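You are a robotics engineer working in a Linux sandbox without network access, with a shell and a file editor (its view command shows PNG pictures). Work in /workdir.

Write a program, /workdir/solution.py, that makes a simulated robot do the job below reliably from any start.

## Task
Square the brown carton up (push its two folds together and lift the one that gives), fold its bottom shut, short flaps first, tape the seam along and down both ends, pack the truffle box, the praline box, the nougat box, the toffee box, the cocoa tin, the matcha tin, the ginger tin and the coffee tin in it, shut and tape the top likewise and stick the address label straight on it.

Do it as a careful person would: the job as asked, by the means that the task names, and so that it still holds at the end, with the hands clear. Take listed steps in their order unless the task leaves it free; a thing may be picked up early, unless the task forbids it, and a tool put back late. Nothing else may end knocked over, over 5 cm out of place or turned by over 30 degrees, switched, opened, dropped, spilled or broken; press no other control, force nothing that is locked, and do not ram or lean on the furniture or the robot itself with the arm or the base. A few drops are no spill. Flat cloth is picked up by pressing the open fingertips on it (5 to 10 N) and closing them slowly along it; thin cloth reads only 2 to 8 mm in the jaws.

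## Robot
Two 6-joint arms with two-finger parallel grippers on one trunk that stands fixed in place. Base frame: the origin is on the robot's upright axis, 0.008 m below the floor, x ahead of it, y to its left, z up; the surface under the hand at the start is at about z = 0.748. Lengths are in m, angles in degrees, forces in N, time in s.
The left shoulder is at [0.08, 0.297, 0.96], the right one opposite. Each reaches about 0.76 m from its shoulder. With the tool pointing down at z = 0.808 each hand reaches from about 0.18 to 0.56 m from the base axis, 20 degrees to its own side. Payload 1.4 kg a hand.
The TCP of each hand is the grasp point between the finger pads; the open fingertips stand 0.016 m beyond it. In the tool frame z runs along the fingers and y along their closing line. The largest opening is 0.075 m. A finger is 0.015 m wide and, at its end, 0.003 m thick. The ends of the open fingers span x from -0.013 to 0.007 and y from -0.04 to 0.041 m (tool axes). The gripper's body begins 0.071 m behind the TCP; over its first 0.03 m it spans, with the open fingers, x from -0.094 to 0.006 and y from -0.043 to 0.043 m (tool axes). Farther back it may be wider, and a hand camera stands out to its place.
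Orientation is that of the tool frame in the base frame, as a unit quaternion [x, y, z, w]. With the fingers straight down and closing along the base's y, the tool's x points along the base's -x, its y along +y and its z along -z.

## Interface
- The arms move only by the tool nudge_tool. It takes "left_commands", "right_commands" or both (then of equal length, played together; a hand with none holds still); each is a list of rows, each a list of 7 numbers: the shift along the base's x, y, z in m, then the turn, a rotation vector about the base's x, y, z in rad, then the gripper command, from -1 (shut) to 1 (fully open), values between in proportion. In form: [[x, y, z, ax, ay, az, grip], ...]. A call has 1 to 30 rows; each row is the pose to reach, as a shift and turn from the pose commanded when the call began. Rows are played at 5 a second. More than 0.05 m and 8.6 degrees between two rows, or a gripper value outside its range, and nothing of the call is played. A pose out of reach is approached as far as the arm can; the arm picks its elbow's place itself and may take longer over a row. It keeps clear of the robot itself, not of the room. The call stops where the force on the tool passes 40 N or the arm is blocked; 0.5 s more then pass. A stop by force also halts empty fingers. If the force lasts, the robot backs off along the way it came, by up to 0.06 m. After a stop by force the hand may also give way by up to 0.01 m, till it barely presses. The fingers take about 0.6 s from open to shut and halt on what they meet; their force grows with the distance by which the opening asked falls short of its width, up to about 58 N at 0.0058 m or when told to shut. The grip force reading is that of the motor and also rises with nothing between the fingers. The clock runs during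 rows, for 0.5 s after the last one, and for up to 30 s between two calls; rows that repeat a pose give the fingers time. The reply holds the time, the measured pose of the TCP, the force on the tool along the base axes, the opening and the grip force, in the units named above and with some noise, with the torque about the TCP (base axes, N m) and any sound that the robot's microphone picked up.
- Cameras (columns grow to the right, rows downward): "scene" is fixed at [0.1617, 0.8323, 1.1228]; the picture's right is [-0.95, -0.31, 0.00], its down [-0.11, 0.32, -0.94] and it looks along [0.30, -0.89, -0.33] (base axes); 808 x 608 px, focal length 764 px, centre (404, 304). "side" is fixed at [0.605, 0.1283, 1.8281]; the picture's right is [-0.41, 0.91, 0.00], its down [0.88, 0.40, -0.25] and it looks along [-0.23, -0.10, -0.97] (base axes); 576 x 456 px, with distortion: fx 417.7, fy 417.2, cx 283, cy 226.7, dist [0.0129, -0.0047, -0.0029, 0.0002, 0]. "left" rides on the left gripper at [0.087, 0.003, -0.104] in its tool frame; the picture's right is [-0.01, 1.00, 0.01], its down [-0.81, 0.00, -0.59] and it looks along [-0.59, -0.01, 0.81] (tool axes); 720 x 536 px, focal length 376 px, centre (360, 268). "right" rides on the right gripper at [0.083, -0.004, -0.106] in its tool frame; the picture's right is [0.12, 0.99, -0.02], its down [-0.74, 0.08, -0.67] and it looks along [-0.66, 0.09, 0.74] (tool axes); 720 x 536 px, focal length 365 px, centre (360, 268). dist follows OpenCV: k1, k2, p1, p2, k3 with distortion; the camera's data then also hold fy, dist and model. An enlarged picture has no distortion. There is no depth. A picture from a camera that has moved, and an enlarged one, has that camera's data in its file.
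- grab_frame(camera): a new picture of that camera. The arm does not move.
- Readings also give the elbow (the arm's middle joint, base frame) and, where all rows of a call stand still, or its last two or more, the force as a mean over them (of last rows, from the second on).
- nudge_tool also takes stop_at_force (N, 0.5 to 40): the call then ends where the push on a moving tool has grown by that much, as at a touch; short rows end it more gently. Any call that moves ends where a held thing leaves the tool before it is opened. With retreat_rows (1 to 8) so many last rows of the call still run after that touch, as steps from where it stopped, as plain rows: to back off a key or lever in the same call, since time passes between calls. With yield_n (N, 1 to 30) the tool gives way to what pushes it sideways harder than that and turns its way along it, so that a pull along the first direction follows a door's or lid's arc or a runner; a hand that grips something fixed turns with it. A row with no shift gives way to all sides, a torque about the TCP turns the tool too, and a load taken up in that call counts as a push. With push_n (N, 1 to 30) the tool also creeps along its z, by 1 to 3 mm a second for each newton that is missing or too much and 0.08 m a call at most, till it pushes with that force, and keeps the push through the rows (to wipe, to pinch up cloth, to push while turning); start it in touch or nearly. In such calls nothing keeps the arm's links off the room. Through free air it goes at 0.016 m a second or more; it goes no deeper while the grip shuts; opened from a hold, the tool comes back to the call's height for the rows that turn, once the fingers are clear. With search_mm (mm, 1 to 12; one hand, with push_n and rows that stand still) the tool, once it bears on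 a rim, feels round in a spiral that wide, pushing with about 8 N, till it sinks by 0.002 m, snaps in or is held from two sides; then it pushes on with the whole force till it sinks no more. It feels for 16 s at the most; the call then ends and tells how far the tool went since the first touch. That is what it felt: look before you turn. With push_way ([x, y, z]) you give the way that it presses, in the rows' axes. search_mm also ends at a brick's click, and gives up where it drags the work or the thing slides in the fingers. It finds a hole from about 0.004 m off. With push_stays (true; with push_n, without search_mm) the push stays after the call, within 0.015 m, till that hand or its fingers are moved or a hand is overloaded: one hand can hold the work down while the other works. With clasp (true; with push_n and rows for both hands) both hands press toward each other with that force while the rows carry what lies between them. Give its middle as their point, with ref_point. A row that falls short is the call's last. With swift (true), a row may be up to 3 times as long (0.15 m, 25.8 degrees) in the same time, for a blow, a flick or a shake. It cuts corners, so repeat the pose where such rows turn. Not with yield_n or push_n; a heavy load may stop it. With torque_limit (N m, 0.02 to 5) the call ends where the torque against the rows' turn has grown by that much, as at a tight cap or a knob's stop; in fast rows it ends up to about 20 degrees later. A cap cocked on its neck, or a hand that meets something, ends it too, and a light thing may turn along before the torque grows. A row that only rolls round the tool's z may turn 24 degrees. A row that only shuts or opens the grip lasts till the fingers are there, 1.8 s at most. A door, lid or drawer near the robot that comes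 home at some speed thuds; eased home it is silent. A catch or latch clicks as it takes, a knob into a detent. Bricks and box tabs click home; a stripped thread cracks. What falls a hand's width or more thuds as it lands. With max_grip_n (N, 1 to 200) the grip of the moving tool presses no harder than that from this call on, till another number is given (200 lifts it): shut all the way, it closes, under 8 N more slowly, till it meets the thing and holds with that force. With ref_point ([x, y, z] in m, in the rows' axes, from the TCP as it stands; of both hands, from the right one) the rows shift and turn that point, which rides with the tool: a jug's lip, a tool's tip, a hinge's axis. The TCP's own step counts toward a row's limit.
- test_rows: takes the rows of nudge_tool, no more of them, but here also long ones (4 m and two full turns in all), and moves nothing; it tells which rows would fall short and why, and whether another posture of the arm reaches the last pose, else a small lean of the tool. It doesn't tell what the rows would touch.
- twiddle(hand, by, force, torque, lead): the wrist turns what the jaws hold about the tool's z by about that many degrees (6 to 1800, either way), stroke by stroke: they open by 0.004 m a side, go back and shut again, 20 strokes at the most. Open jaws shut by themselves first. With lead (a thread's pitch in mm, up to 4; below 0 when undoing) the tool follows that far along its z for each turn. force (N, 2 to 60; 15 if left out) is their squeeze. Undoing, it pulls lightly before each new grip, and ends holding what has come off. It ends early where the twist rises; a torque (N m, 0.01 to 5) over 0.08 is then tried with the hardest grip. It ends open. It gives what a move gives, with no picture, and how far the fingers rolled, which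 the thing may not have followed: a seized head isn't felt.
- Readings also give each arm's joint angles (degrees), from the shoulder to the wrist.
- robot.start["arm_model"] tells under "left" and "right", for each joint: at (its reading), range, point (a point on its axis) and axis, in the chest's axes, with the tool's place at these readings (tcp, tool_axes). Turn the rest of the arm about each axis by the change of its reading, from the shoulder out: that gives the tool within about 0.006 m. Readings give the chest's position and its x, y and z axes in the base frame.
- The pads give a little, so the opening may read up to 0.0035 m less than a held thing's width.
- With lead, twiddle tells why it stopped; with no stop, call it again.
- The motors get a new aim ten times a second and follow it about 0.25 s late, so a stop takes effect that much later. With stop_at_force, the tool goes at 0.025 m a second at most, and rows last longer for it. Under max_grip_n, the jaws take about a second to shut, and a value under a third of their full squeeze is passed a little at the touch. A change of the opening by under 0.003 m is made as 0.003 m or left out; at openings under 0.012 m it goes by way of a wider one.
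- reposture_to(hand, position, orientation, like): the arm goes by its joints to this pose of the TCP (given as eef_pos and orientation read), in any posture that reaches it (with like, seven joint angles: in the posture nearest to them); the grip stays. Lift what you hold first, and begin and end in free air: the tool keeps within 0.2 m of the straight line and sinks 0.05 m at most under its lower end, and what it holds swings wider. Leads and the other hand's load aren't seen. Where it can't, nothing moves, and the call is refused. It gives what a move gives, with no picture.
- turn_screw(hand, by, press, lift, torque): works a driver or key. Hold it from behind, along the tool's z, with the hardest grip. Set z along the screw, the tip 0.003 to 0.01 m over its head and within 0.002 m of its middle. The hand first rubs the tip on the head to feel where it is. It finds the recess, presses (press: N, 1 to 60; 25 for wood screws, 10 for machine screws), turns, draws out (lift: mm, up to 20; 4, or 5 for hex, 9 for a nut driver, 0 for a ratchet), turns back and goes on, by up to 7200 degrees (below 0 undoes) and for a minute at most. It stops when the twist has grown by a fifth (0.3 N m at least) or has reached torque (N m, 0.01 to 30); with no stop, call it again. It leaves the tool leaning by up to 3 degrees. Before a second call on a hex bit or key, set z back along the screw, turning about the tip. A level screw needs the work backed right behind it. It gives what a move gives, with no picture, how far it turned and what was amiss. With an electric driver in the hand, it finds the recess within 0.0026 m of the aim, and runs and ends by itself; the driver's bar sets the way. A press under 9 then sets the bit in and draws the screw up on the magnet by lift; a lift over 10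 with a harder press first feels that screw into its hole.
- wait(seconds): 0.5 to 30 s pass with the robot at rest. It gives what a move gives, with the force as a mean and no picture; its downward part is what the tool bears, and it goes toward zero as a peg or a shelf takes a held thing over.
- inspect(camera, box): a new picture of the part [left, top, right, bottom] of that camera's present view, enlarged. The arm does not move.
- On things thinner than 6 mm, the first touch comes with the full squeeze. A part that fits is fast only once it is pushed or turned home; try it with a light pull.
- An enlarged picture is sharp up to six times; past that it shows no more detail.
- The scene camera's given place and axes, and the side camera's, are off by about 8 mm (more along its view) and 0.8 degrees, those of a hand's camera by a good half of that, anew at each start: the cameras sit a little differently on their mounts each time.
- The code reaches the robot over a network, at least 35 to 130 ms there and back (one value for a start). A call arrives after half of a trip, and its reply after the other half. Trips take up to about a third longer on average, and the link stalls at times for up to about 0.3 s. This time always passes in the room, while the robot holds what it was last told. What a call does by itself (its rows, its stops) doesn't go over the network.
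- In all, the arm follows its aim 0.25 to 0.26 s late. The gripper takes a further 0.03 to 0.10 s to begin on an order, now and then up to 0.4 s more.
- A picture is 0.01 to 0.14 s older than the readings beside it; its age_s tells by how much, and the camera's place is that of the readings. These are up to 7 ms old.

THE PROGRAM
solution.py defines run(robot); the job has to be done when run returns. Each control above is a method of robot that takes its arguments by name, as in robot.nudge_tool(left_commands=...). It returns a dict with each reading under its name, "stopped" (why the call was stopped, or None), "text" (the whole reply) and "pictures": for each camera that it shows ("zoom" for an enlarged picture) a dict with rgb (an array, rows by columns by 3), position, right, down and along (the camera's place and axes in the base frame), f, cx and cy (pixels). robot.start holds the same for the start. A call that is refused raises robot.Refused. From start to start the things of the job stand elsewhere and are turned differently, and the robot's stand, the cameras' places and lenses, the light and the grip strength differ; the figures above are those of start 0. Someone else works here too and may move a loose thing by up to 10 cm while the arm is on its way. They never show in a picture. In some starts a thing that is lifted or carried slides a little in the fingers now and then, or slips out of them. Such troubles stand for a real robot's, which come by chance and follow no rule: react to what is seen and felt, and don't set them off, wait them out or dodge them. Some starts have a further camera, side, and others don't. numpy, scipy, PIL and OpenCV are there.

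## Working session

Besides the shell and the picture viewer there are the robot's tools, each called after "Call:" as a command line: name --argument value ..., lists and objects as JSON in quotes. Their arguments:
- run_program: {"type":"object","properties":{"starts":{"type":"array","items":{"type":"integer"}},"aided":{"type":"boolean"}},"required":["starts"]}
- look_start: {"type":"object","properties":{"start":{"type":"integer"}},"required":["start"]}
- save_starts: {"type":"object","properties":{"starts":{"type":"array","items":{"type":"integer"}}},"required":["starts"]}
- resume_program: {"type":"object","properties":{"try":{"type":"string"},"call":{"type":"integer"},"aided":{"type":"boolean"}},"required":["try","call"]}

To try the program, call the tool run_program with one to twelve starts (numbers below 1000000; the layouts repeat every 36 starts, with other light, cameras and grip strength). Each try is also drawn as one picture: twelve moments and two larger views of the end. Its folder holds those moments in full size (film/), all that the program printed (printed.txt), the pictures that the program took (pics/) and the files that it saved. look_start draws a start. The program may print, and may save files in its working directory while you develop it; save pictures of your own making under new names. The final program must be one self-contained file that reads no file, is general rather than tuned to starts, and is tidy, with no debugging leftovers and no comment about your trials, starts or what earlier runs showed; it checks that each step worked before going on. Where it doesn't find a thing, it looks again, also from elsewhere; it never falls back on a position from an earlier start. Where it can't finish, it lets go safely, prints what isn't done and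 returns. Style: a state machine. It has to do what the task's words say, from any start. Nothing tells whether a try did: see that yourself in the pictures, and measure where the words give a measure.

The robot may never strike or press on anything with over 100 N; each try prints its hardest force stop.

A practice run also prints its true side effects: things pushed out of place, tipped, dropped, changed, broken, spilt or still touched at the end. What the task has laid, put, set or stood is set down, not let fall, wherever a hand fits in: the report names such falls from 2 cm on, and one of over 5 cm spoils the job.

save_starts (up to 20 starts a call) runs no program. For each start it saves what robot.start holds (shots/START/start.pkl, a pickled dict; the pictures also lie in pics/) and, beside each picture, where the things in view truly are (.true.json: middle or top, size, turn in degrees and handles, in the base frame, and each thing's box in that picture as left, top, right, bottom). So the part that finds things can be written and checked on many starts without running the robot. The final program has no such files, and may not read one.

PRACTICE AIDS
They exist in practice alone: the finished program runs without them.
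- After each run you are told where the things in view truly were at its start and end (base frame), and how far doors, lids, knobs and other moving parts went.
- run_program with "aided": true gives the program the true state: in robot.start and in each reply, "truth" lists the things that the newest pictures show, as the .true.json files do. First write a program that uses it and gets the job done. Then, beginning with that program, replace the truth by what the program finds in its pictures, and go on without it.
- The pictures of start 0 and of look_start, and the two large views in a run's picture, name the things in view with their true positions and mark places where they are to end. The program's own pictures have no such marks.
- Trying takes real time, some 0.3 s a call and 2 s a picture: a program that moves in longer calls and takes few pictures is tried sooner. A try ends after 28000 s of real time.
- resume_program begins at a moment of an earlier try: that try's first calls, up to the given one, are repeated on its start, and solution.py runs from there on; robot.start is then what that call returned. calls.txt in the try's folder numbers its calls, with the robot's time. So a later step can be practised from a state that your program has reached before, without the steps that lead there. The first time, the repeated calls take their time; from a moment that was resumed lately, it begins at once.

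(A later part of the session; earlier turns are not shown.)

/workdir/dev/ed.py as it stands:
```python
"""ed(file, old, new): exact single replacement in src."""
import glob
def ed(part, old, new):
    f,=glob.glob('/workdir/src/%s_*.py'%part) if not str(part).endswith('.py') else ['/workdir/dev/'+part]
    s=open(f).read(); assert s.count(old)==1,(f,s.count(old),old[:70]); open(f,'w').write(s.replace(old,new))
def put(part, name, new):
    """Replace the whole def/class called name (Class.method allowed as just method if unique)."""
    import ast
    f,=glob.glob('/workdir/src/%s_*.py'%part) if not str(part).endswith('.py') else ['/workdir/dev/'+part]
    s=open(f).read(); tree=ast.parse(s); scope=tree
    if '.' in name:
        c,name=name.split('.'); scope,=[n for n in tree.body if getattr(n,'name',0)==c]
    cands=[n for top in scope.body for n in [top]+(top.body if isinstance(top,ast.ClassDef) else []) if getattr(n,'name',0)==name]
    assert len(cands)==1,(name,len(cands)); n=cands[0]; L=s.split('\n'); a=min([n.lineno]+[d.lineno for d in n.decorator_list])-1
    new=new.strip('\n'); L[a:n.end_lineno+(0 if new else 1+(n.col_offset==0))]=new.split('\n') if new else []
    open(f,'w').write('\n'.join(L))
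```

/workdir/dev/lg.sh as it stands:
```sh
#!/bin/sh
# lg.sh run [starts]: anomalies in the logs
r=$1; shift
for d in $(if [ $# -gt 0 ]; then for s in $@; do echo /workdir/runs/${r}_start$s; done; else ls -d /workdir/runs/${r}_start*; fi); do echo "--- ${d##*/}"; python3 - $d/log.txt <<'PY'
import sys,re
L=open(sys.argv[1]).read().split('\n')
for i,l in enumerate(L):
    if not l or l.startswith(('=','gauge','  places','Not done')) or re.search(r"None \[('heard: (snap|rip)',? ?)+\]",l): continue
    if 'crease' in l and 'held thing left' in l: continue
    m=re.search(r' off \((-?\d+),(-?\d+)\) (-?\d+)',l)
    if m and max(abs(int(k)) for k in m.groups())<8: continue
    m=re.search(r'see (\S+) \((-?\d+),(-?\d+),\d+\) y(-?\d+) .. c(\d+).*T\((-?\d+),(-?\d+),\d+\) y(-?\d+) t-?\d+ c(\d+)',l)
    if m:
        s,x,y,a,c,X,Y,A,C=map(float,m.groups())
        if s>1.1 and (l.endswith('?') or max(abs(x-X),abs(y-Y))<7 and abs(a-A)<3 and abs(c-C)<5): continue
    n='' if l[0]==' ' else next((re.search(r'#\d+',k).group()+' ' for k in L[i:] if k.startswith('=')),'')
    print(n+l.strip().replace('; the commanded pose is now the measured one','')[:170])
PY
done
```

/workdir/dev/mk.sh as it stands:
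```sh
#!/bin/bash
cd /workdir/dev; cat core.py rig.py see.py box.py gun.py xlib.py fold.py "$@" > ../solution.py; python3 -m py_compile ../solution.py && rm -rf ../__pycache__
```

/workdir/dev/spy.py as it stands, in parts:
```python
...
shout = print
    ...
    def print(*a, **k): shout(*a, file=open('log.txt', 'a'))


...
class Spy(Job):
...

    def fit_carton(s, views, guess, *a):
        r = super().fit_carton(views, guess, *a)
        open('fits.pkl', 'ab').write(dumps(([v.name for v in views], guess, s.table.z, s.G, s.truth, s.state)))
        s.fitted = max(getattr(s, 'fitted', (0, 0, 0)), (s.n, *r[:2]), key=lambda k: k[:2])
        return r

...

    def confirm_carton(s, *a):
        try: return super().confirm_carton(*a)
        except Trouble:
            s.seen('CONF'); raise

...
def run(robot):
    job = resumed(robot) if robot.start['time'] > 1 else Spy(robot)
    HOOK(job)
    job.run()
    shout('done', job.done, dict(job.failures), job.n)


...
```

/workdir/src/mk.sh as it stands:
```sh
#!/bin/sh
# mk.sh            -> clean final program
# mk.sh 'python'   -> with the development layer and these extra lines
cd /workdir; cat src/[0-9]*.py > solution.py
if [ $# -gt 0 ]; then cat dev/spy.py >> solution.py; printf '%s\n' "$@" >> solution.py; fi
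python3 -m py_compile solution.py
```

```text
truly, at the start (base frame, m): brown carton middle [0.413, 0.124, 0.743], turned -80.0 degrees; truffle box middle [0.667, 0.134, 0.759], turned -105.0 degrees; brown carton inside top [0.369, 0.117, 0.824], turned -80.0 degrees; praline box middle [0.439, 0.347, 0.759], turned 172.0 degrees; nougat box middle [0.626, 0.333, 0.759], turned -166.0 degrees; toffee box middle [0.535, 0.306, 0.759], turned 132.0 degrees; cocoa tin middle [0.518, 0.44, 0.759], turned -21.0 degrees; matcha tin middle [0.344, 0.298, 0.759], turned -44.0 degrees; ginger tin middle [0.368, 0.441, 0.759], turned -100.0 degrees; coffee tin middle [0.568, 0.549, 0.759], turned -145.0 degrees; address label middle [0.431, -0.444, 0.816], turned -85.0 degrees; brown carton back bottom flap middle [0.35, -0.049, 0.752], turned to 0.0 degrees (shut 90.0, open 0.0); brown carton front bottom flap middle [0.323, 0.109, 0.743], turned to 0.0 degrees (shut 90.0, open 0.0); brown carton right bottom flap middle [0.36, -0.083, 0.746], turned to -0.0 degrees (shut 90.0, open 0.0); brown carton left bottom flap middle [0.321, 0.144, 0.749], turned to 0.0 degrees (shut 90.0, open 0.0); brown carton back wall middle [0.44, -0.033, 0.752], turned to 178.0 degrees (shut 90.0, open 0.0)
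truly, at the end (base frame, m): brown carton middle [0.52, -0.081, 0.872], turned 140.0 degrees; truffle box middle [0.667, 0.134, 0.759], turned -105.0 degrees; brown carton inside top [0.468, -0.144, 0.917], turned 140.0 degrees; praline box middle [0.437, 0.499, 0.759], turned 119.0 degrees; nougat box middle [0.626, 0.333, 0.759], turned -166.0 degrees; toffee box middle [0.535, 0.306, 0.759], turned 132.0 degrees; cocoa tin middle [0.518, 0.44, 0.759], turned -21.0 degrees; matcha tin middle [0.364, 0.544, 0.759], turned -4.0 degrees; ginger tin middle [0.368, 0.441, 0.759], turned -100.0 degrees; coffee tin middle [0.568, 0.549, 0.759], turned -145.0 degrees; address label middle [0.431, -0.444, 0.816], turned -85.0 degrees; brown carton right bottom flap middle [0.406, -0.094, 0.917], turned to 92.8 degrees (shut 90.0, open 0.0); red tape gun middle [0.647, -0.293, 1.001], turned 117.0 degrees; brown carton right wall middle [0.376, -0.067, 0.872], turned to 87.6 degrees (shut 90.0, open 0.0); brown carton back bottom flap middle [0.437, -0.171, 0.923], turned to 90.4 degrees (shut 90.0, open 0.0); brown carton front bottom flap middle [0.494, -0.112, 0.923], turned to 90.2 degrees (shut 90.0, open 0.0)
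truly, parts that move: brown carton back bottom flap turns from 90 (shut) to 0 (open) degrees: 0 at the start, -17.5 to 90.4 on the way, 90.4 at the end; brown carton front bottom flap turns from 90 (shut) to 0 (open) degrees: 0 at the start, -0.8 to 90.4 on the way, 90.2 at the end; brown carton right bottom flap turns from 90 (shut) to 0 (open) degrees: -0 at the start, -0.3 to 157.5 on the way, 92.8 at the end; brown carton left bottom flap turns from 90 (shut) to 0 (open) degrees: 0 at the start, -0.6 to 163.6 on the way, 95.6 at the end; brown carton back wall turns from 90 (shut) to 0 (open) degrees: 178 at the start, 86.4 to 178 on the way, 92.3 at the end; brown carton right wall turns from 90 (shut) to 0 (open) degrees: 2 at the start, 2 to 128.7 on the way, 87.6 at the end; brown carton right top flap turns from 90 (shut) to 0 (open) degrees: -0 at the start, -0 to 0.6 on the way, 0.6 at the end; brown carton left wall turns from 90 (shut) to 0 (open) degrees: 2 at the start, 2 to 135 on the way, 87.7 at the end
Traceback (most recent call last):
  File "solution.py", line 3023, in run
    job.run()
    ~~~~~~~^^
  File "solution.py", line 2842, in run
    self.step()
    ~~~~~~~~~^^
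  File "solution.py", line 2995, in step
    super().step(); s.keep()
    ~~~~~~~~~~~~^^
  File "solution.py", line 2830, in step
    self.state = getattr(self, state)()
                 ~~~~~~~~~~~~~~~~~~~~^^
  File "solution.py", line 2687, in tape
    self.roll_tape(.01 + .002 * self.failures[self.stage])
    ~~~~~~~~~~~~~~^^^^^^^^^^^^^^^^^^^^^^^^^^^^^^^^^^^^^^^^
  File "solution.py", line 2368, in roll_tape
    self.shut_flaps(hold)
    ~~~~~~~~~~~~~~~^^^^^^
  File "solution.py", line 2355, in shut_flaps
    shut = self.confirm_carton(within=.02)
TypeError: Spy.confirm_carton() got an unexpected keyword argument 'within'

start 45: the program crashed; ended at 499 s after 309 calls; force stops 0; side effects: order carton back bottom is still touched; order carton front bottom is still touched; order gun is still touched; picture: runs/100_start45/film.png
truly, at the start (base frame, m): brown carton middle [0.42, -0.068, 0.752], turned -89.0 degrees; truffle box middle [0.556, 0.215, 0.768], turned -83.0 degrees; brown carton inside top [0.375, -0.069, 0.833], turned -89.0 degrees; praline box middle [0.283, 0.191, 0.768], turned -64.0 degrees; nougat box middle [0.386, 0.247, 0.768], turned -11.0 degrees; toffee box middle [0.472, 0.273, 0.768], turned -108.0 degrees; cocoa tin middle [0.586, 0.105, 0.768], turned -70.0 degrees; matcha tin middle [0.595, -0.035, 0.768], turned 12.0 degrees; ginger tin middle [0.509, 0.153, 0.768], turned -55.0 degrees; coffee tin middle [0.303, 0.121, 0.768], turned 131.0 degrees; address label middle [0.215, -0.587, 0.825], turned -122.0 degrees; brown carton front bottom flap middle [0.329, -0.071, 0.752], turned to 0.0 degrees (shut 90.0, open 0.0); brown carton left bottom flap middle [0.332, -0.035, 0.758], turned to 0.0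 degrees (shut 90.0, open 0.0); brown carton back bottom flap middle [0.333, -0.23, 0.761], turned to 0.0 degrees (shut 90.0, open 0.0); brown carton right bottom flap middle [0.337, -0.265, 0.754], turned to -0.0 degrees (shut 90.0, open 0.0); brown carton left wall middle [0.419, -0.033, 0.758], turned to 2.0 degrees (shut 90.0, open 0.0)
truly, at the end (base frame, m): brown carton middle [0.4, -0.203, 0.881], turned -44.0 degrees; truffle box middle [0.556, 0.215, 0.768], turned -83.0 degrees; brown carton inside top [0.456, -0.144, 0.926], turned -44.0 degrees; praline box middle [0.283, 0.191, 0.768], turned -64.0 degrees; nougat box middle [0.386, 0.247, 0.768], turned -11.0 degrees; toffee box middle [0.472, 0.273, 0.768], turned -108.0 degrees; cocoa tin middle [0.586, 0.107, 0.768], turned -70.0 degrees; matcha tin middle [0.411, 0.401, 0.768], turned 32.0 degrees; ginger tin middle [0.512, 0.168, 0.768], turned -55.0 degrees; coffee tin middle [0.303, 0.121, 0.768], turned 131.0 degrees; address label middle [0.215, -0.587, 0.825], turned -122.0 degrees; brown carton left bottom flap middle [0.402, -0.094, 0.927], turned to 91.1 degrees (shut 90.0, open 0.0); red tape gun middle [0.627, -0.312, 1.003], turned 134.0 degrees; brown carton left wall middle [0.374, -0.065, 0.881], turned to 87.6 degrees (shut 90.0, open 0.0); brown carton front bottom flap middle [0.428, -0.173, 0.932], turned to 90.3 degrees (shut 90.0, open 0.0); brown carton back bottom flap middle [0.489, -0.119, 0.932], turned to 89.5 degrees (shut 90.0, open 0.0)
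truly, parts that move: brown carton front bottom flap turns from 90 (shut) to 0 (open) degrees: 0 at the start, -0.2 to 90.3 on the way, 90.3 at the end; brown carton left bottom flap turns from 90 (shut) to 0 (open) degrees: 0 at the start, 0 to 157.1 on the way, 91.1 at the end; brown carton back bottom flap turns from 90 (shut) to 0 (open) degrees: 0 at the start, -11.7 to 90.4 on the way, 89.5 at the end; brown carton right bottom flap turns from 90 (shut) to 0 (open) degrees: -0 at the start, -0.1 to 163.1 on the way, 94.2 at the end; brown carton left wall turns from 90 (shut) to 0 (open) degrees: 2 at the start, 2 to 125.7 on the way, 87.6 at the end; brown carton back wall turns from 90 (shut) to 0 (open) degrees: 178 at the start, 85.1 to 178 on the way, 92.4 at the end; brown carton right top flap turns from 90 (shut) to 0 (open) degrees: -0 at the start, -0 to -0 on the way, 0 at the end; brown carton back top flap turns from 90 (shut) to 0 (open) degrees: 0 at the start, 0 to 0 on the way, 0 at the end
Traceback (most recent call last):
  File "solution.py", line 3023, in run
    job.run()
    ~~~~~~~^^
  File "solution.py", line 2842, in run
    self.step()
    ~~~~~~~~~^^
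  File "solution.py", line 2995, in step
    super().step(); s.keep()
    ~~~~~~~~~~~~^^
  File "solution.py", line 2830, in step
    self.state = getattr(self, state)()
                 ~~~~~~~~~~~~~~~~~~~~^^
  File "solution.py", line 2687, in tape
    self.roll_tape(.01 + .002 * self.failures[self.stage])
    ~~~~~~~~~~~~~~^^^^^^^^^^^^^^^^^^^^^^^^^^^^^^^^^^^^^^^^
  File "solution.py", line 2368, in roll_tape
    self.shut_flaps(hold)
    ~~~~~~~~~~~~~~~^^^^^^
  File "solution.py", line 2355, in shut_flaps
    shut = self.confirm_carton(within=.02)
TypeError: Spy.confirm_carton() got an unexpected keyword argument 'within'

start 47: the program crashed; ended at 401 s after 257 calls; force stops 0; side effects: order carton back bottom is still touched; order carton front bottom is still touched; order gun is still touched; picture: runs/100_start47/film.png
truly, at the start (base frame, m): brown carton middle [0.445, 0.038, 0.742], turned -58.0 degrees; truffle box middle [0.548, 0.347, 0.759], turned -94.0 degrees; brown carton inside top [0.407, 0.015, 0.824], turned -58.0 degrees; praline box middle [0.689, 0.426, 0.759], turned -59.0 degrees; nougat box middle [0.347, 0.268, 0.759], turned 143.0 degrees; toffee box middle [0.678, 0.21, 0.759], turned 73.0 degrees; cocoa tin middle [0.502, 0.237, 0.759], turned -22.0 degrees; matcha tin middle [0.703, 0.059, 0.759], turned 21.0 degrees; ginger tin middle [0.473, 0.487, 0.759], turned 123.0 degrees; coffee tin middle [0.608, 0.159, 0.759], turned 38.0 degrees; address label middle [0.676, -0.488, 0.816], turned -64.0 degrees; brown carton left bottom flap middle [0.352, 0.022, 0.749], turned to 0.0 degrees (shut 90.0, open 0.0); brown carton front bottom flap middle [0.367, -0.01, 0.742], turned to 0.0 degrees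 (shut 90.0, open 0.0); brown carton left wall middle [0.426, 0.068, 0.749], turned to 2.0 degrees (shut 90.0, open 0.0); brown carton back bottom flap middle [0.451, -0.146, 0.752], turned to 0.0 degrees (shut 90.0, open 0.0); brown carton left top flap middle [0.501, 0.114, 0.749], turned to 0.0 degrees (shut 90.0, open 0.0)
truly, at the end (base frame, m): brown carton middle [0.418, -0.198, 0.872], turned -45.0 degrees; truffle box middle [0.548, 0.347, 0.759], turned -94.0 degrees; brown carton inside top [0.476, -0.141, 0.917], turned -45.0 degrees; praline box middle [0.689, 0.426, 0.759], turned -59.0 degrees; nougat box middle [0.347, 0.268, 0.759], turned 143.0 degrees; toffee box middle [0.678, 0.21, 0.759], turned 73.0 degrees; cocoa tin middle [0.502, 0.237, 0.759], turned -22.0 degrees; matcha tin middle [0.703, 0.059, 0.759], turned 21.0 degrees; ginger tin middle [0.473, 0.487, 0.759], turned 123.0 degrees; coffee tin middle [0.608, 0.159, 0.759], turned 38.0 degrees; address label middle [0.676, -0.488, 0.816], turned -64.0 degrees; brown carton left bottom flap middle [0.423, -0.09, 0.919], turned to 90.0 degrees (shut 90.0, open 0.0); red tape gun middle [0.646, -0.31, 0.999], turned 129.0 degrees; brown carton left wall middle [0.396, -0.06, 0.872], turned to 87.6 degrees (shut 90.0, open 0.0); brown carton front bottom flap middle [0.446, -0.17, 0.923], turned to 90.3 degrees (shut 90.0, open 0.0); brown carton back bottom flap middle [0.509, -0.117, 0.923], turned to 90.3 degrees (shut 90.0, open 0.0)
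truly, parts that move: brown carton left bottom flap turns from 90 (shut) to 0 (open) degrees: 0 at the start, -0.1 to 152.8 on the way, 90 at the end; brown carton front bottom flap turns from 90 (shut) to 0 (open) degrees: 0 at the start, -0.1 to 90.3 on the way, 90.3 at the end; brown carton left wall turns from 90 (shut) to 0 (open) degrees: 2 at the start, 2 to 135 on the way, 87.6 at the end; brown carton back bottom flap turns from 90 (shut) to 0 (open) degrees: 0 at the start, -13.7 to 90.4 on the way, 90.3 at the end; brown carton left top flap turns from 90 (shut) to 0 (open) degrees: 0 at the start, 0 to 0.1 on the way, 0.1 at the end; brown carton right bottom flap turns from 90 (shut) to 0 (open) degrees: -0 at the start, -0.3 to 160.6 on the way, 93.3 at the end; brown carton back wall turns from 90 (shut) to 0 (open) degrees: 178 at the start, 45 to 178 on the way, 92.4 at the end; brown carton right wall turns from 90 (shut) to 0 (open) degrees: 2 at the start, 2 to 135 on the way, 87.6 at the end
Traceback (most recent call last):
  File "solution.py", line 3023, in run
    job.run()
    ~~~~~~~^^
  File "solution.py", line 2842, in run
    self.step()
    ~~~~~~~~~^^
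  File "solution.py", line 2995, in step
    super().step(); s.keep()
    ~~~~~~~~~~~~^^
  File "solution.py", line 2830, in step
    self.state = getattr(self, state)()
                 ~~~~~~~~~~~~~~~~~~~~^^
  File "solution.py", line 2687, in tape
    self.roll_tape(.01 + .002 * self.failures[self.stage])
    ~~~~~~~~~~~~~~^^^^^^^^^^^^^^^^^^^^^^^^^^^^^^^^^^^^^^^^
  File "solution.py", line 2368, in roll_tape
    self.shut_flaps(hold)
    ~~~~~~~~~~~~~~~^^^^^^
  File "solution.py", line 2355, in shut_flaps
    shut = self.confirm_carton(within=.02)
TypeError: Spy.confirm_carton() got an unexpected keyword argument 'within'

start 50: the program crashed; ended at 485 s after 313 calls; force stops 0; side effects: order carton back bottom is still touched; order carton front bottom is still touched; order gun is still touched; picture: runs/100_start50/film.png
truly, at the start (base frame, m): brown carton middle [0.361, -0.04, 0.734], turned -95.0 degrees; truffle box middle [0.33, 0.18, 0.75], turned -170.0 degrees; brown carton inside top [0.317, -0.037, 0.816], turned -95.0 degrees; praline box middle [0.499, 0.298, 0.75], turned 22.0 degrees; nougat box middle [0.629, 0.147, 0.75], turned 110.0 degrees; toffee box middle [0.556, 0.201, 0.75], turned 126.0 degrees; cocoa tin middle [0.455, 0.203, 0.751], turned 30.0 degrees; matcha tin middle [0.408, 0.385, 0.751], turned -54.0 degrees; ginger tin middle [0.581, -0.011, 0.751], turned -101.0 degrees; coffee tin middle [0.458, 0.125, 0.751], turned 52.0 degrees; address label middle [0.329, -0.555, 0.807], turned -100.0 degrees; brown carton left wall middle [0.364, -0.005, 0.741], turned to 2.0 degrees (shut 90.0, open 0.0); brown carton front bottom flap middle [0.27, -0.033, 0.734], turned to 0.0 degrees (shut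 90.0, open 0.0); brown carton left bottom flap middle [0.277, 0.002, 0.741], turned to 0.0 degrees (shut 90.0, open 0.0); brown carton back wall middle [0.348, -0.2, 0.744], turned to 178.0 degrees (shut 90.0, open 0.0); brown carton back bottom flap middle [0.257, -0.192, 0.744], turned to 0.0 degrees (shut 90.0, open 0.0)
truly, at the end (base frame, m): brown carton middle [0.38, -0.198, 0.864], turned -43.0 degrees; truffle box middle [0.319, 0.354, 0.75], turned -170.0 degrees; brown carton inside top [0.435, -0.138, 0.908], turned -43.0 degrees; praline box middle [0.499, 0.298, 0.75], turned 22.0 degrees; nougat box middle [0.629, 0.147, 0.75], turned 110.0 degrees; cocoa tin middle [0.295, 0.264, 0.751], turned 17.0 degrees; matcha tin middle [0.408, 0.385, 0.751], turned -54.0 degrees; ginger tin middle [0.32, 0.437, 0.751], turned -74.0 degrees; coffee tin middle [0.378, 0.278, 0.751], turned 43.0 degrees; address label middle [0.329, -0.555, 0.807], turned -100.0 degrees; brown carton left bottom flap middle [0.381, -0.089, 0.91], turned to 91.0 degrees (shut 90.0, open 0.0); red tape gun middle [0.612, -0.3, 0.99], turned 142.0 degrees; brown carton left wall middle [0.352, -0.061, 0.864], turned to 87.6 degrees (shut 90.0, open 0.0); brown carton front bottom flap middle [0.408, -0.168, 0.914], turned to 90.3 degrees (shut 90.0, open 0.0); brown carton back bottom flap middle [0.468, -0.112, 0.915], turned to 89.9 degrees (shut 90.0, open 0.0); brown carton back wall middle [0.495, -0.082, 0.864], turned to 92.4 degrees (shut 90.0, open 0.0)
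truly, parts that move: brown carton left wall turns from 90 (shut) to 0 (open) degrees: 2 at the start, 2 to 125.7 on the way, 87.6 at the end; brown carton front bottom flap turns from 90 (shut) to 0 (open) degrees: 0 at the start, -0.4 to 90.3 on the way, 90.3 at the end; brown carton left bottom flap turns from 90 (shut) to 0 (open) degrees: 0 at the start, 0 to 158.8 on the way, 91 at the end; brown carton back wall turns from 90 (shut) to 0 (open) degrees: 178 at the start, 45.6 to 178 on the way, 92.4 at the end; brown carton back bottom flap turns from 90 (shut) to 0 (open) degrees: 0 at the start, -18.9 to 90.4 on the way, 89.9 at the end; brown carton right bottom flap turns from 90 (shut) to 0 (open) degrees: -0 at the start, -0 to 161.8 on the way, 94 at the end; brown carton right wall turns from 90 (shut) to 0 (open) degrees: 2 at the start, 2 to 134.4 on the way, 87.6 at the end; brown carton back top flap turns from 90 (shut) to 0 (open) degrees: 0 at the start, 0 to 1.4 on the way, 1.4 at the end
Traceback (most recent call last):
  File "solution.py", line 3023, in run
    job.run()
    ~~~~~~~^^
  File "solution.py", line 2842, in run
    self.step()
    ~~~~~~~~~^^
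  File "solution.py", line 2995, in step
    super().step(); s.keep()
    ~~~~~~~~~~~~^^
  File "solution.py", line 2830, in step
    self.state = getattr(self, state)()
                 ~~~~~~~~~~~~~~~~~~~~^^
  File "solution.py", line 2687, in tape
    self.roll_tape(.01 + .002 * self.failures[self.stage])
    ~~~~~~~~~~~~~~^^^^^^^^^^^^^^^^^^^^^^^^^^^^^^^^^^^^^^^^
  File "solution.py", line 2368, in roll_tape
    self.shut_flaps(hold)
    ~~~~~~~~~~~~~~~^^^^^^
  File "solution.py", line 2355, in shut_flaps
    shut = self.confirm_carton(within=.02)
TypeError: Spy.confirm_carton() got an unexpected keyword argument 'within'

start 51: the program crashed; ended at 479 s after 307 calls; force stops 0; side effects: order carton back bottom is still touched; order carton front bottom is still touched; order gun is still touched; picture: runs/100_start51/film.png
truly, at the start (base frame, m): brown carton middle [0.489, 0.029, 0.735], turned -80.0 degrees; truffle box middle [0.711, 0.058, 0.752], turned 112.0 degrees; brown carton inside top [0.445, 0.021, 0.817], turned -80.0 degrees; praline box middle [0.6, 0.382, 0.752], turned 154.0 degrees; nougat box middle [0.51, 0.219, 0.752], turned -12.0 degrees; toffee box middle [0.386, 0.269, 0.752], turned -41.0 degrees; cocoa tin middle [0.695, 0.206, 0.752], turned -115.0 degrees; matcha tin middle [0.776, 0.2, 0.752], turned 170.0 degrees; ginger tin middle [0.42, 0.415, 0.752], turned -55.0 degrees; coffee tin middle [0.481, 0.341, 0.752], turned 147.0 degrees; address label middle [0.571, -0.49, 0.809], turned -83.0 degrees; brown carton front bottom flap middle [0.399, 0.013, 0.735], turned to 0.0 degrees (shut 90.0, open 0.0); brown carton left bottom flap middle [0.397, 0.048, 0.742], turned to 0.0 degrees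 (shut 90.0, open 0.0); brown carton back bottom flap middle [0.428, -0.144, 0.745], turned to 0.0 degrees (shut 90.0, open 0.0); brown carton right bottom flap middle [0.438, -0.178, 0.738], turned to -0.0 degrees (shut 90.0, open 0.0); brown carton left wall middle [0.483, 0.064, 0.742], turned to 2.0 degrees (shut 90.0, open 0.0)
truly, at the end (base frame, m): brown carton middle [0.418, -0.192, 0.865], turned -48.0 degrees; truffle box middle [0.711, 0.058, 0.752], turned 112.0 degrees; brown carton inside top [0.479, -0.138, 0.91], turned -48.0 degrees; praline box middle [0.6, 0.382, 0.752], turned 154.0 degrees; nougat box middle [0.344, 0.485, 0.752], turned -58.0 degrees; toffee box middle [0.386, 0.269, 0.752], turned -41.0 degrees; cocoa tin middle [0.695, 0.206, 0.752], turned -115.0 degrees; matcha tin middle [0.776, 0.2, 0.752], turned 170.0 degrees; ginger tin middle [0.42, 0.415, 0.752], turned -55.0 degrees; coffee tin middle [0.481, 0.341, 0.752], turned 147.0 degrees; address label middle [0.571, -0.49, 0.809], turned -83.0 degrees; brown carton left bottom flap middle [0.429, -0.084, 0.912], turned to 90.2 degrees (shut 90.0, open 0.0); brown carton left wall middle [0.403, -0.053, 0.865], turned to 87.6 degrees (shut 90.0, open 0.0); red tape gun middle [0.639, -0.317, 0.987], turned 130.0 degrees; brown carton front bottom flap middle [0.449, -0.165, 0.916], turned to 90.3 degrees (shut 90.0, open 0.0); brown carton back bottom flap middle [0.514, -0.115, 0.916], turned to 89.8 degrees (shut 90.0, open 0.0)
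truly, parts that move: brown carton front bottom flap turns from 90 (shut) to 0 (open) degrees: 0 at the start, -1.1 to 90.3 on the way, 90.3 at the end; brown carton left bottom flap turns from 90 (shut) to 0 (open) degrees: 0 at the start, -0.1 to 156.1 on the way, 90.2 at the end; brown carton back bottom flap turns from 90 (shut) to 0 (open) degrees: 0 at the start, -17.2 to 90.3 on the way, 89.8 at the end; brown carton right bottom flap turns from 90 (shut) to 0 (open) degrees: -0 at the start, -0.3 to 160.2 on the way, 90.9 at the end; brown carton left wall turns from 90 (shut) to 0 (open) degrees: 2 at the start, 2 to 126.3 on the way, 87.6 at the end; brown carton back wall turns from 90 (shut) to 0 (open) degrees: 178 at the start, 84.6 to 178 on the way, 92.4 at the end; brown carton right wall turns from 90 (shut) to 0 (open) degrees: 2 at the start, 2 to 135 on the way, 87.6 at the end; brown carton left top flap turns from 90 (shut) to 0 (open) degrees: 0 at the start, -0.6 to 0 on the way, -0.6 at the end
Traceback (most recent call last):
  File "solution.py", line 3023, in run
    job.run()
    ~~~~~~~^^
  File "solution.py", line 2842, in run
    self.step()
    ~~~~~~~~~^^
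  File "solution.py", line 2995, in step
    super().step(); s.keep()
    ~~~~~~~~~~~~^^
  File "solution.py", line 2830, in step
    self.state = getattr(self, state)()
                 ~~~~~~~~~~~~~~~~~~~~^^
  File "solution.py", line 2687, in tape
    self.roll_tape(.01 + .002 * self.failures[self.stage])
    ~~~~~~~~~~~~~~^^^^^^^^^^^^^^^^^^^^^^^^^^^^^^^^^^^^^^^^
  File "solution.py", line 2368, in roll_tape
    self.shut_flaps(hold)
    ~~~~~~~~~~~~~~~^^^^^^
  File "solution.py", line 2355, in shut_flaps
    shut = self.confirm_carton(within=.02)
TypeError: Spy.confirm_carton() got an unexpected keyword argument 'within'
```

```bash
cd /workdir && dev/q <<'E'
from ed import *
ed('spy.py', '''    def confirm_carton(s, *a):
        try: return super().confirm_carton(*a)''', '''    def confirm_carton(s, *a, **k):
        try: return super().confirm_carton(*a, **k)''')
ed('spy.py', '''    def fit_carton(s, views, guess, *a):
        r = super().fit_carton(views, guess, *a)''','''    def fit_carton(s, views, guess, *a, **k):
        r = super().fit_carton(views, guess, *a, **k)''')
ed('spy.py', '''    job.run()
    shout(''', '''    try: job.run()
    except Exception as e:
        print(traceback.format_exc()); shout('CRASH', repr(e))
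    shout(''')
E
grep -n "def \(call\|play\|look\|calibrate\|find\|confirm\|fit_carton\|see_carton\|confirm_carton\|see_roller\|bare_spots\|course\)(" src/*.py; dev/lg.sh 100 | cut -c1-200; src/mk.sh "def UNTIL(job): return sum(job.failures.values())>8 or job.n>1700"; python3 -m pyflakes solution.py 2>&1 | head
```

```text
src/2_rig.py:44:    def calibrate(self, errors):
src/2_rig.py:126:    def call(self, name, **arguments):
src/2_rig.py:137:    def play(self, rows, **options):
src/4_things.py:31:    def find(self, views, height, allowed):
src/4_things.py:69:    def find(self, views, height, allowed):
src/7_cell.py:49:    def look(self, arm=None):
src/7_cell.py:81:    def calibrate(self):
src/7_cell.py:115:    def find(self, thing, views):
src/7_cell.py:144:    def confirm(self, thing, arm):
src/7_cell.py:151:    def fit_carton(self, views, guess, handicap=0.):
src/7_cell.py:173:    def see_carton(self, *others):
src/7_cell.py:201:    def confirm_carton(self, hand=None, within=.016):
src/8_moving.py:167:    def see_roller(self):
src/90_work.py:83:    def course(self):
src/90_work.py:313:    def bare_spots(self):
--- 100_start36
#316 slip (-1,-0,2)
#319 slip (-1,0,4)
--- 100_start37
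#286 slip (1,-0,0)
#290 slip (2,-1,5)
--- 100_start38
#254 slip (1,0,8)
#258 slip (1,1,8)
--- 100_start39
#281 slip (1,-0,3)
#285 slip (1,-1,-6)
--- 100_start40
#323 slip (1,-1,-0)
#327 slip (1,-1,1)
--- 100_start41
!! 135 carry_toward.unpinch out of reach ["right hand out of reach, approached as far as the arm can: row 1 (row 1: the arm can't tak"]
#284 slip (0,1,0)
#288 slip (1,-1,-7)
--- 100_start45
#47 matcha tin off (10,-11) 0
#281 tape: the tape gun was not where it had been
#299 slip (0,1,11)
#303 slip (0,0,11)
--- 100_start47
#247 slip (1,0,1)
#251 slip (1,-0,3)
--- 100_start50
#62 ginger tin off (-4,-13) 0
#101 cocoa tin off (2,-8) 0
#305 slip (-1,0,2)
#308 slip (0,0,7)
--- 100_start51
#294 tape gun off (-8,-2) -0
#298 slip (0,0,5)
#302 slip (1,-0,7)
python3.13: No module named pyflakes
```

Call:
run_program --starts '[38]' --aided true

```text
start 38: the program ran to its end; ended at 1931 s after 1110 calls; force stops 0; side effects: none; picture: runs/101_start38/film.png
truly, at the start (base frame, m): brown carton middle [0.457, 0.132, 0.733], turned -83.0 degrees; truffle box middle [0.674, 0.479, 0.749], turned -23.0 degrees; brown carton inside top [0.413, 0.126, 0.814], turned -83.0 degrees; praline box middle [0.463, 0.288, 0.749], turned -113.0 degrees; nougat box middle [0.532, 0.505, 0.749], turned -26.0 degrees; toffee box middle [0.516, 0.361, 0.749], turned 90.0 degrees; cocoa tin middle [0.671, 0.202, 0.749], turned 92.0 degrees; matcha tin middle [0.431, 0.429, 0.749], turned -12.0 degrees; ginger tin middle [0.613, 0.378, 0.749], turned 166.0 degrees; coffee tin middle [0.773, 0.273, 0.749], turned 63.0 degrees; address label middle [0.428, -0.443, 0.806], turned -114.0 degrees; brown carton back bottom flap middle [0.387, -0.038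, 0.742], turned to 0.0 degrees (shut 90.0, open 0.0); brown carton front bottom flap middle [0.367, 0.12, 0.733], turned to 0.0 degrees (shut 90.0, open 0.0); brown carton left bottom flap middle [0.366, 0.156, 0.739], turned to 0.0 degrees (shut 90.0, open 0.0); brown carton back wall middle [0.478, -0.026, 0.742], turned to 178.0 degrees (shut 90.0, open 0.0); brown carton left wall middle [0.453, 0.167, 0.739], turned to 2.0 degrees (shut 90.0, open 0.0)
truly, at the end (base frame, m): brown carton middle [0.445, -0.096, 0.783], turned 108.0 degrees; truffle box middle [0.568, -0.025, 0.755], turned 18.0 degrees; brown carton inside top [0.523, -0.071, 0.739], turned 108.0 degrees; praline box middle [0.461, -0.06, 0.755], turned -71.0 degrees; nougat box middle [0.475, -0.107, 0.755], turned -71.0 degrees; toffee box middle [0.583, -0.074, 0.755], turned 18.0 degrees; cocoa tin middle [0.559, -0.058, 0.791], turned -35.0 degrees; matcha tin middle [0.53, -0.092, 0.755], turned -76.0 degrees; ginger tin middle [0.513, -0.045, 0.755], turned -97.0 degrees; coffee tin middle [0.484, -0.088, 0.791], turned 87.0 degrees; address label middle [0.477, -0.081, 0.836], turned 18.0 degrees; label feeder middle [0.458, -0.456, 0.768], turned -114.0 degrees; red tape gun middle [0.489, -0.261, 0.76], turned -35.0 degrees; brown carton left top flap middle [0.544, -0.141, 0.827], turned to 94.6 degrees (shut 90.0, open 0.0); brown carton left wall middle [0.558, -0.179, 0.783], turned to 87.6 degrees (shut 90.0, open 0.0); brown carton front top flap middle [0.484, -0.084, 0.834], turned to 90.3 degrees (shut 90.0, open 0.0)
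truly, parts that move: brown carton back bottom flap turns from 90 (shut) to 0 (open) degrees: 0 at the start, -15.7 to 90.3 on the way, 90 at the end; brown carton front bottom flap turns from 90 (shut) to 0 (open) degrees: 0 at the start, 0 to 90.4 on the way, 90 at the end; brown carton left bottom flap turns from 90 (shut) to 0 (open) degrees: 0 at the start, 0 to 161.1 on the way, 89.7 at the end; brown carton back wall turns from 90 (shut) to 0 (open) degrees: 178 at the start, 84.9 to 178 on the way, 92.4 at the end; brown carton left wall turns from 90 (shut) to 0 (open) degrees: 2 at the start, 2 to 135 on the way, 87.6 at the end; brown carton back top flap turns from 90 (shut) to 0 (open) degrees: 0 at the start, -14.7 to 90.4 on the way, 90.3 at the end; brown carton right bottom flap turns from 90 (shut) to 0 (open) degrees: -0 at the start, -0.1 to 155.7 on the way, 89.7 at the end; brown carton right wall turns from 90 (shut) to 0 (open) degrees: 2 at the start, 2 to 128.5 on the way, 87.6 at the end
done 7 {('tape', 2, 0): 1, ('tape', 5, 8): 1} 1110
```

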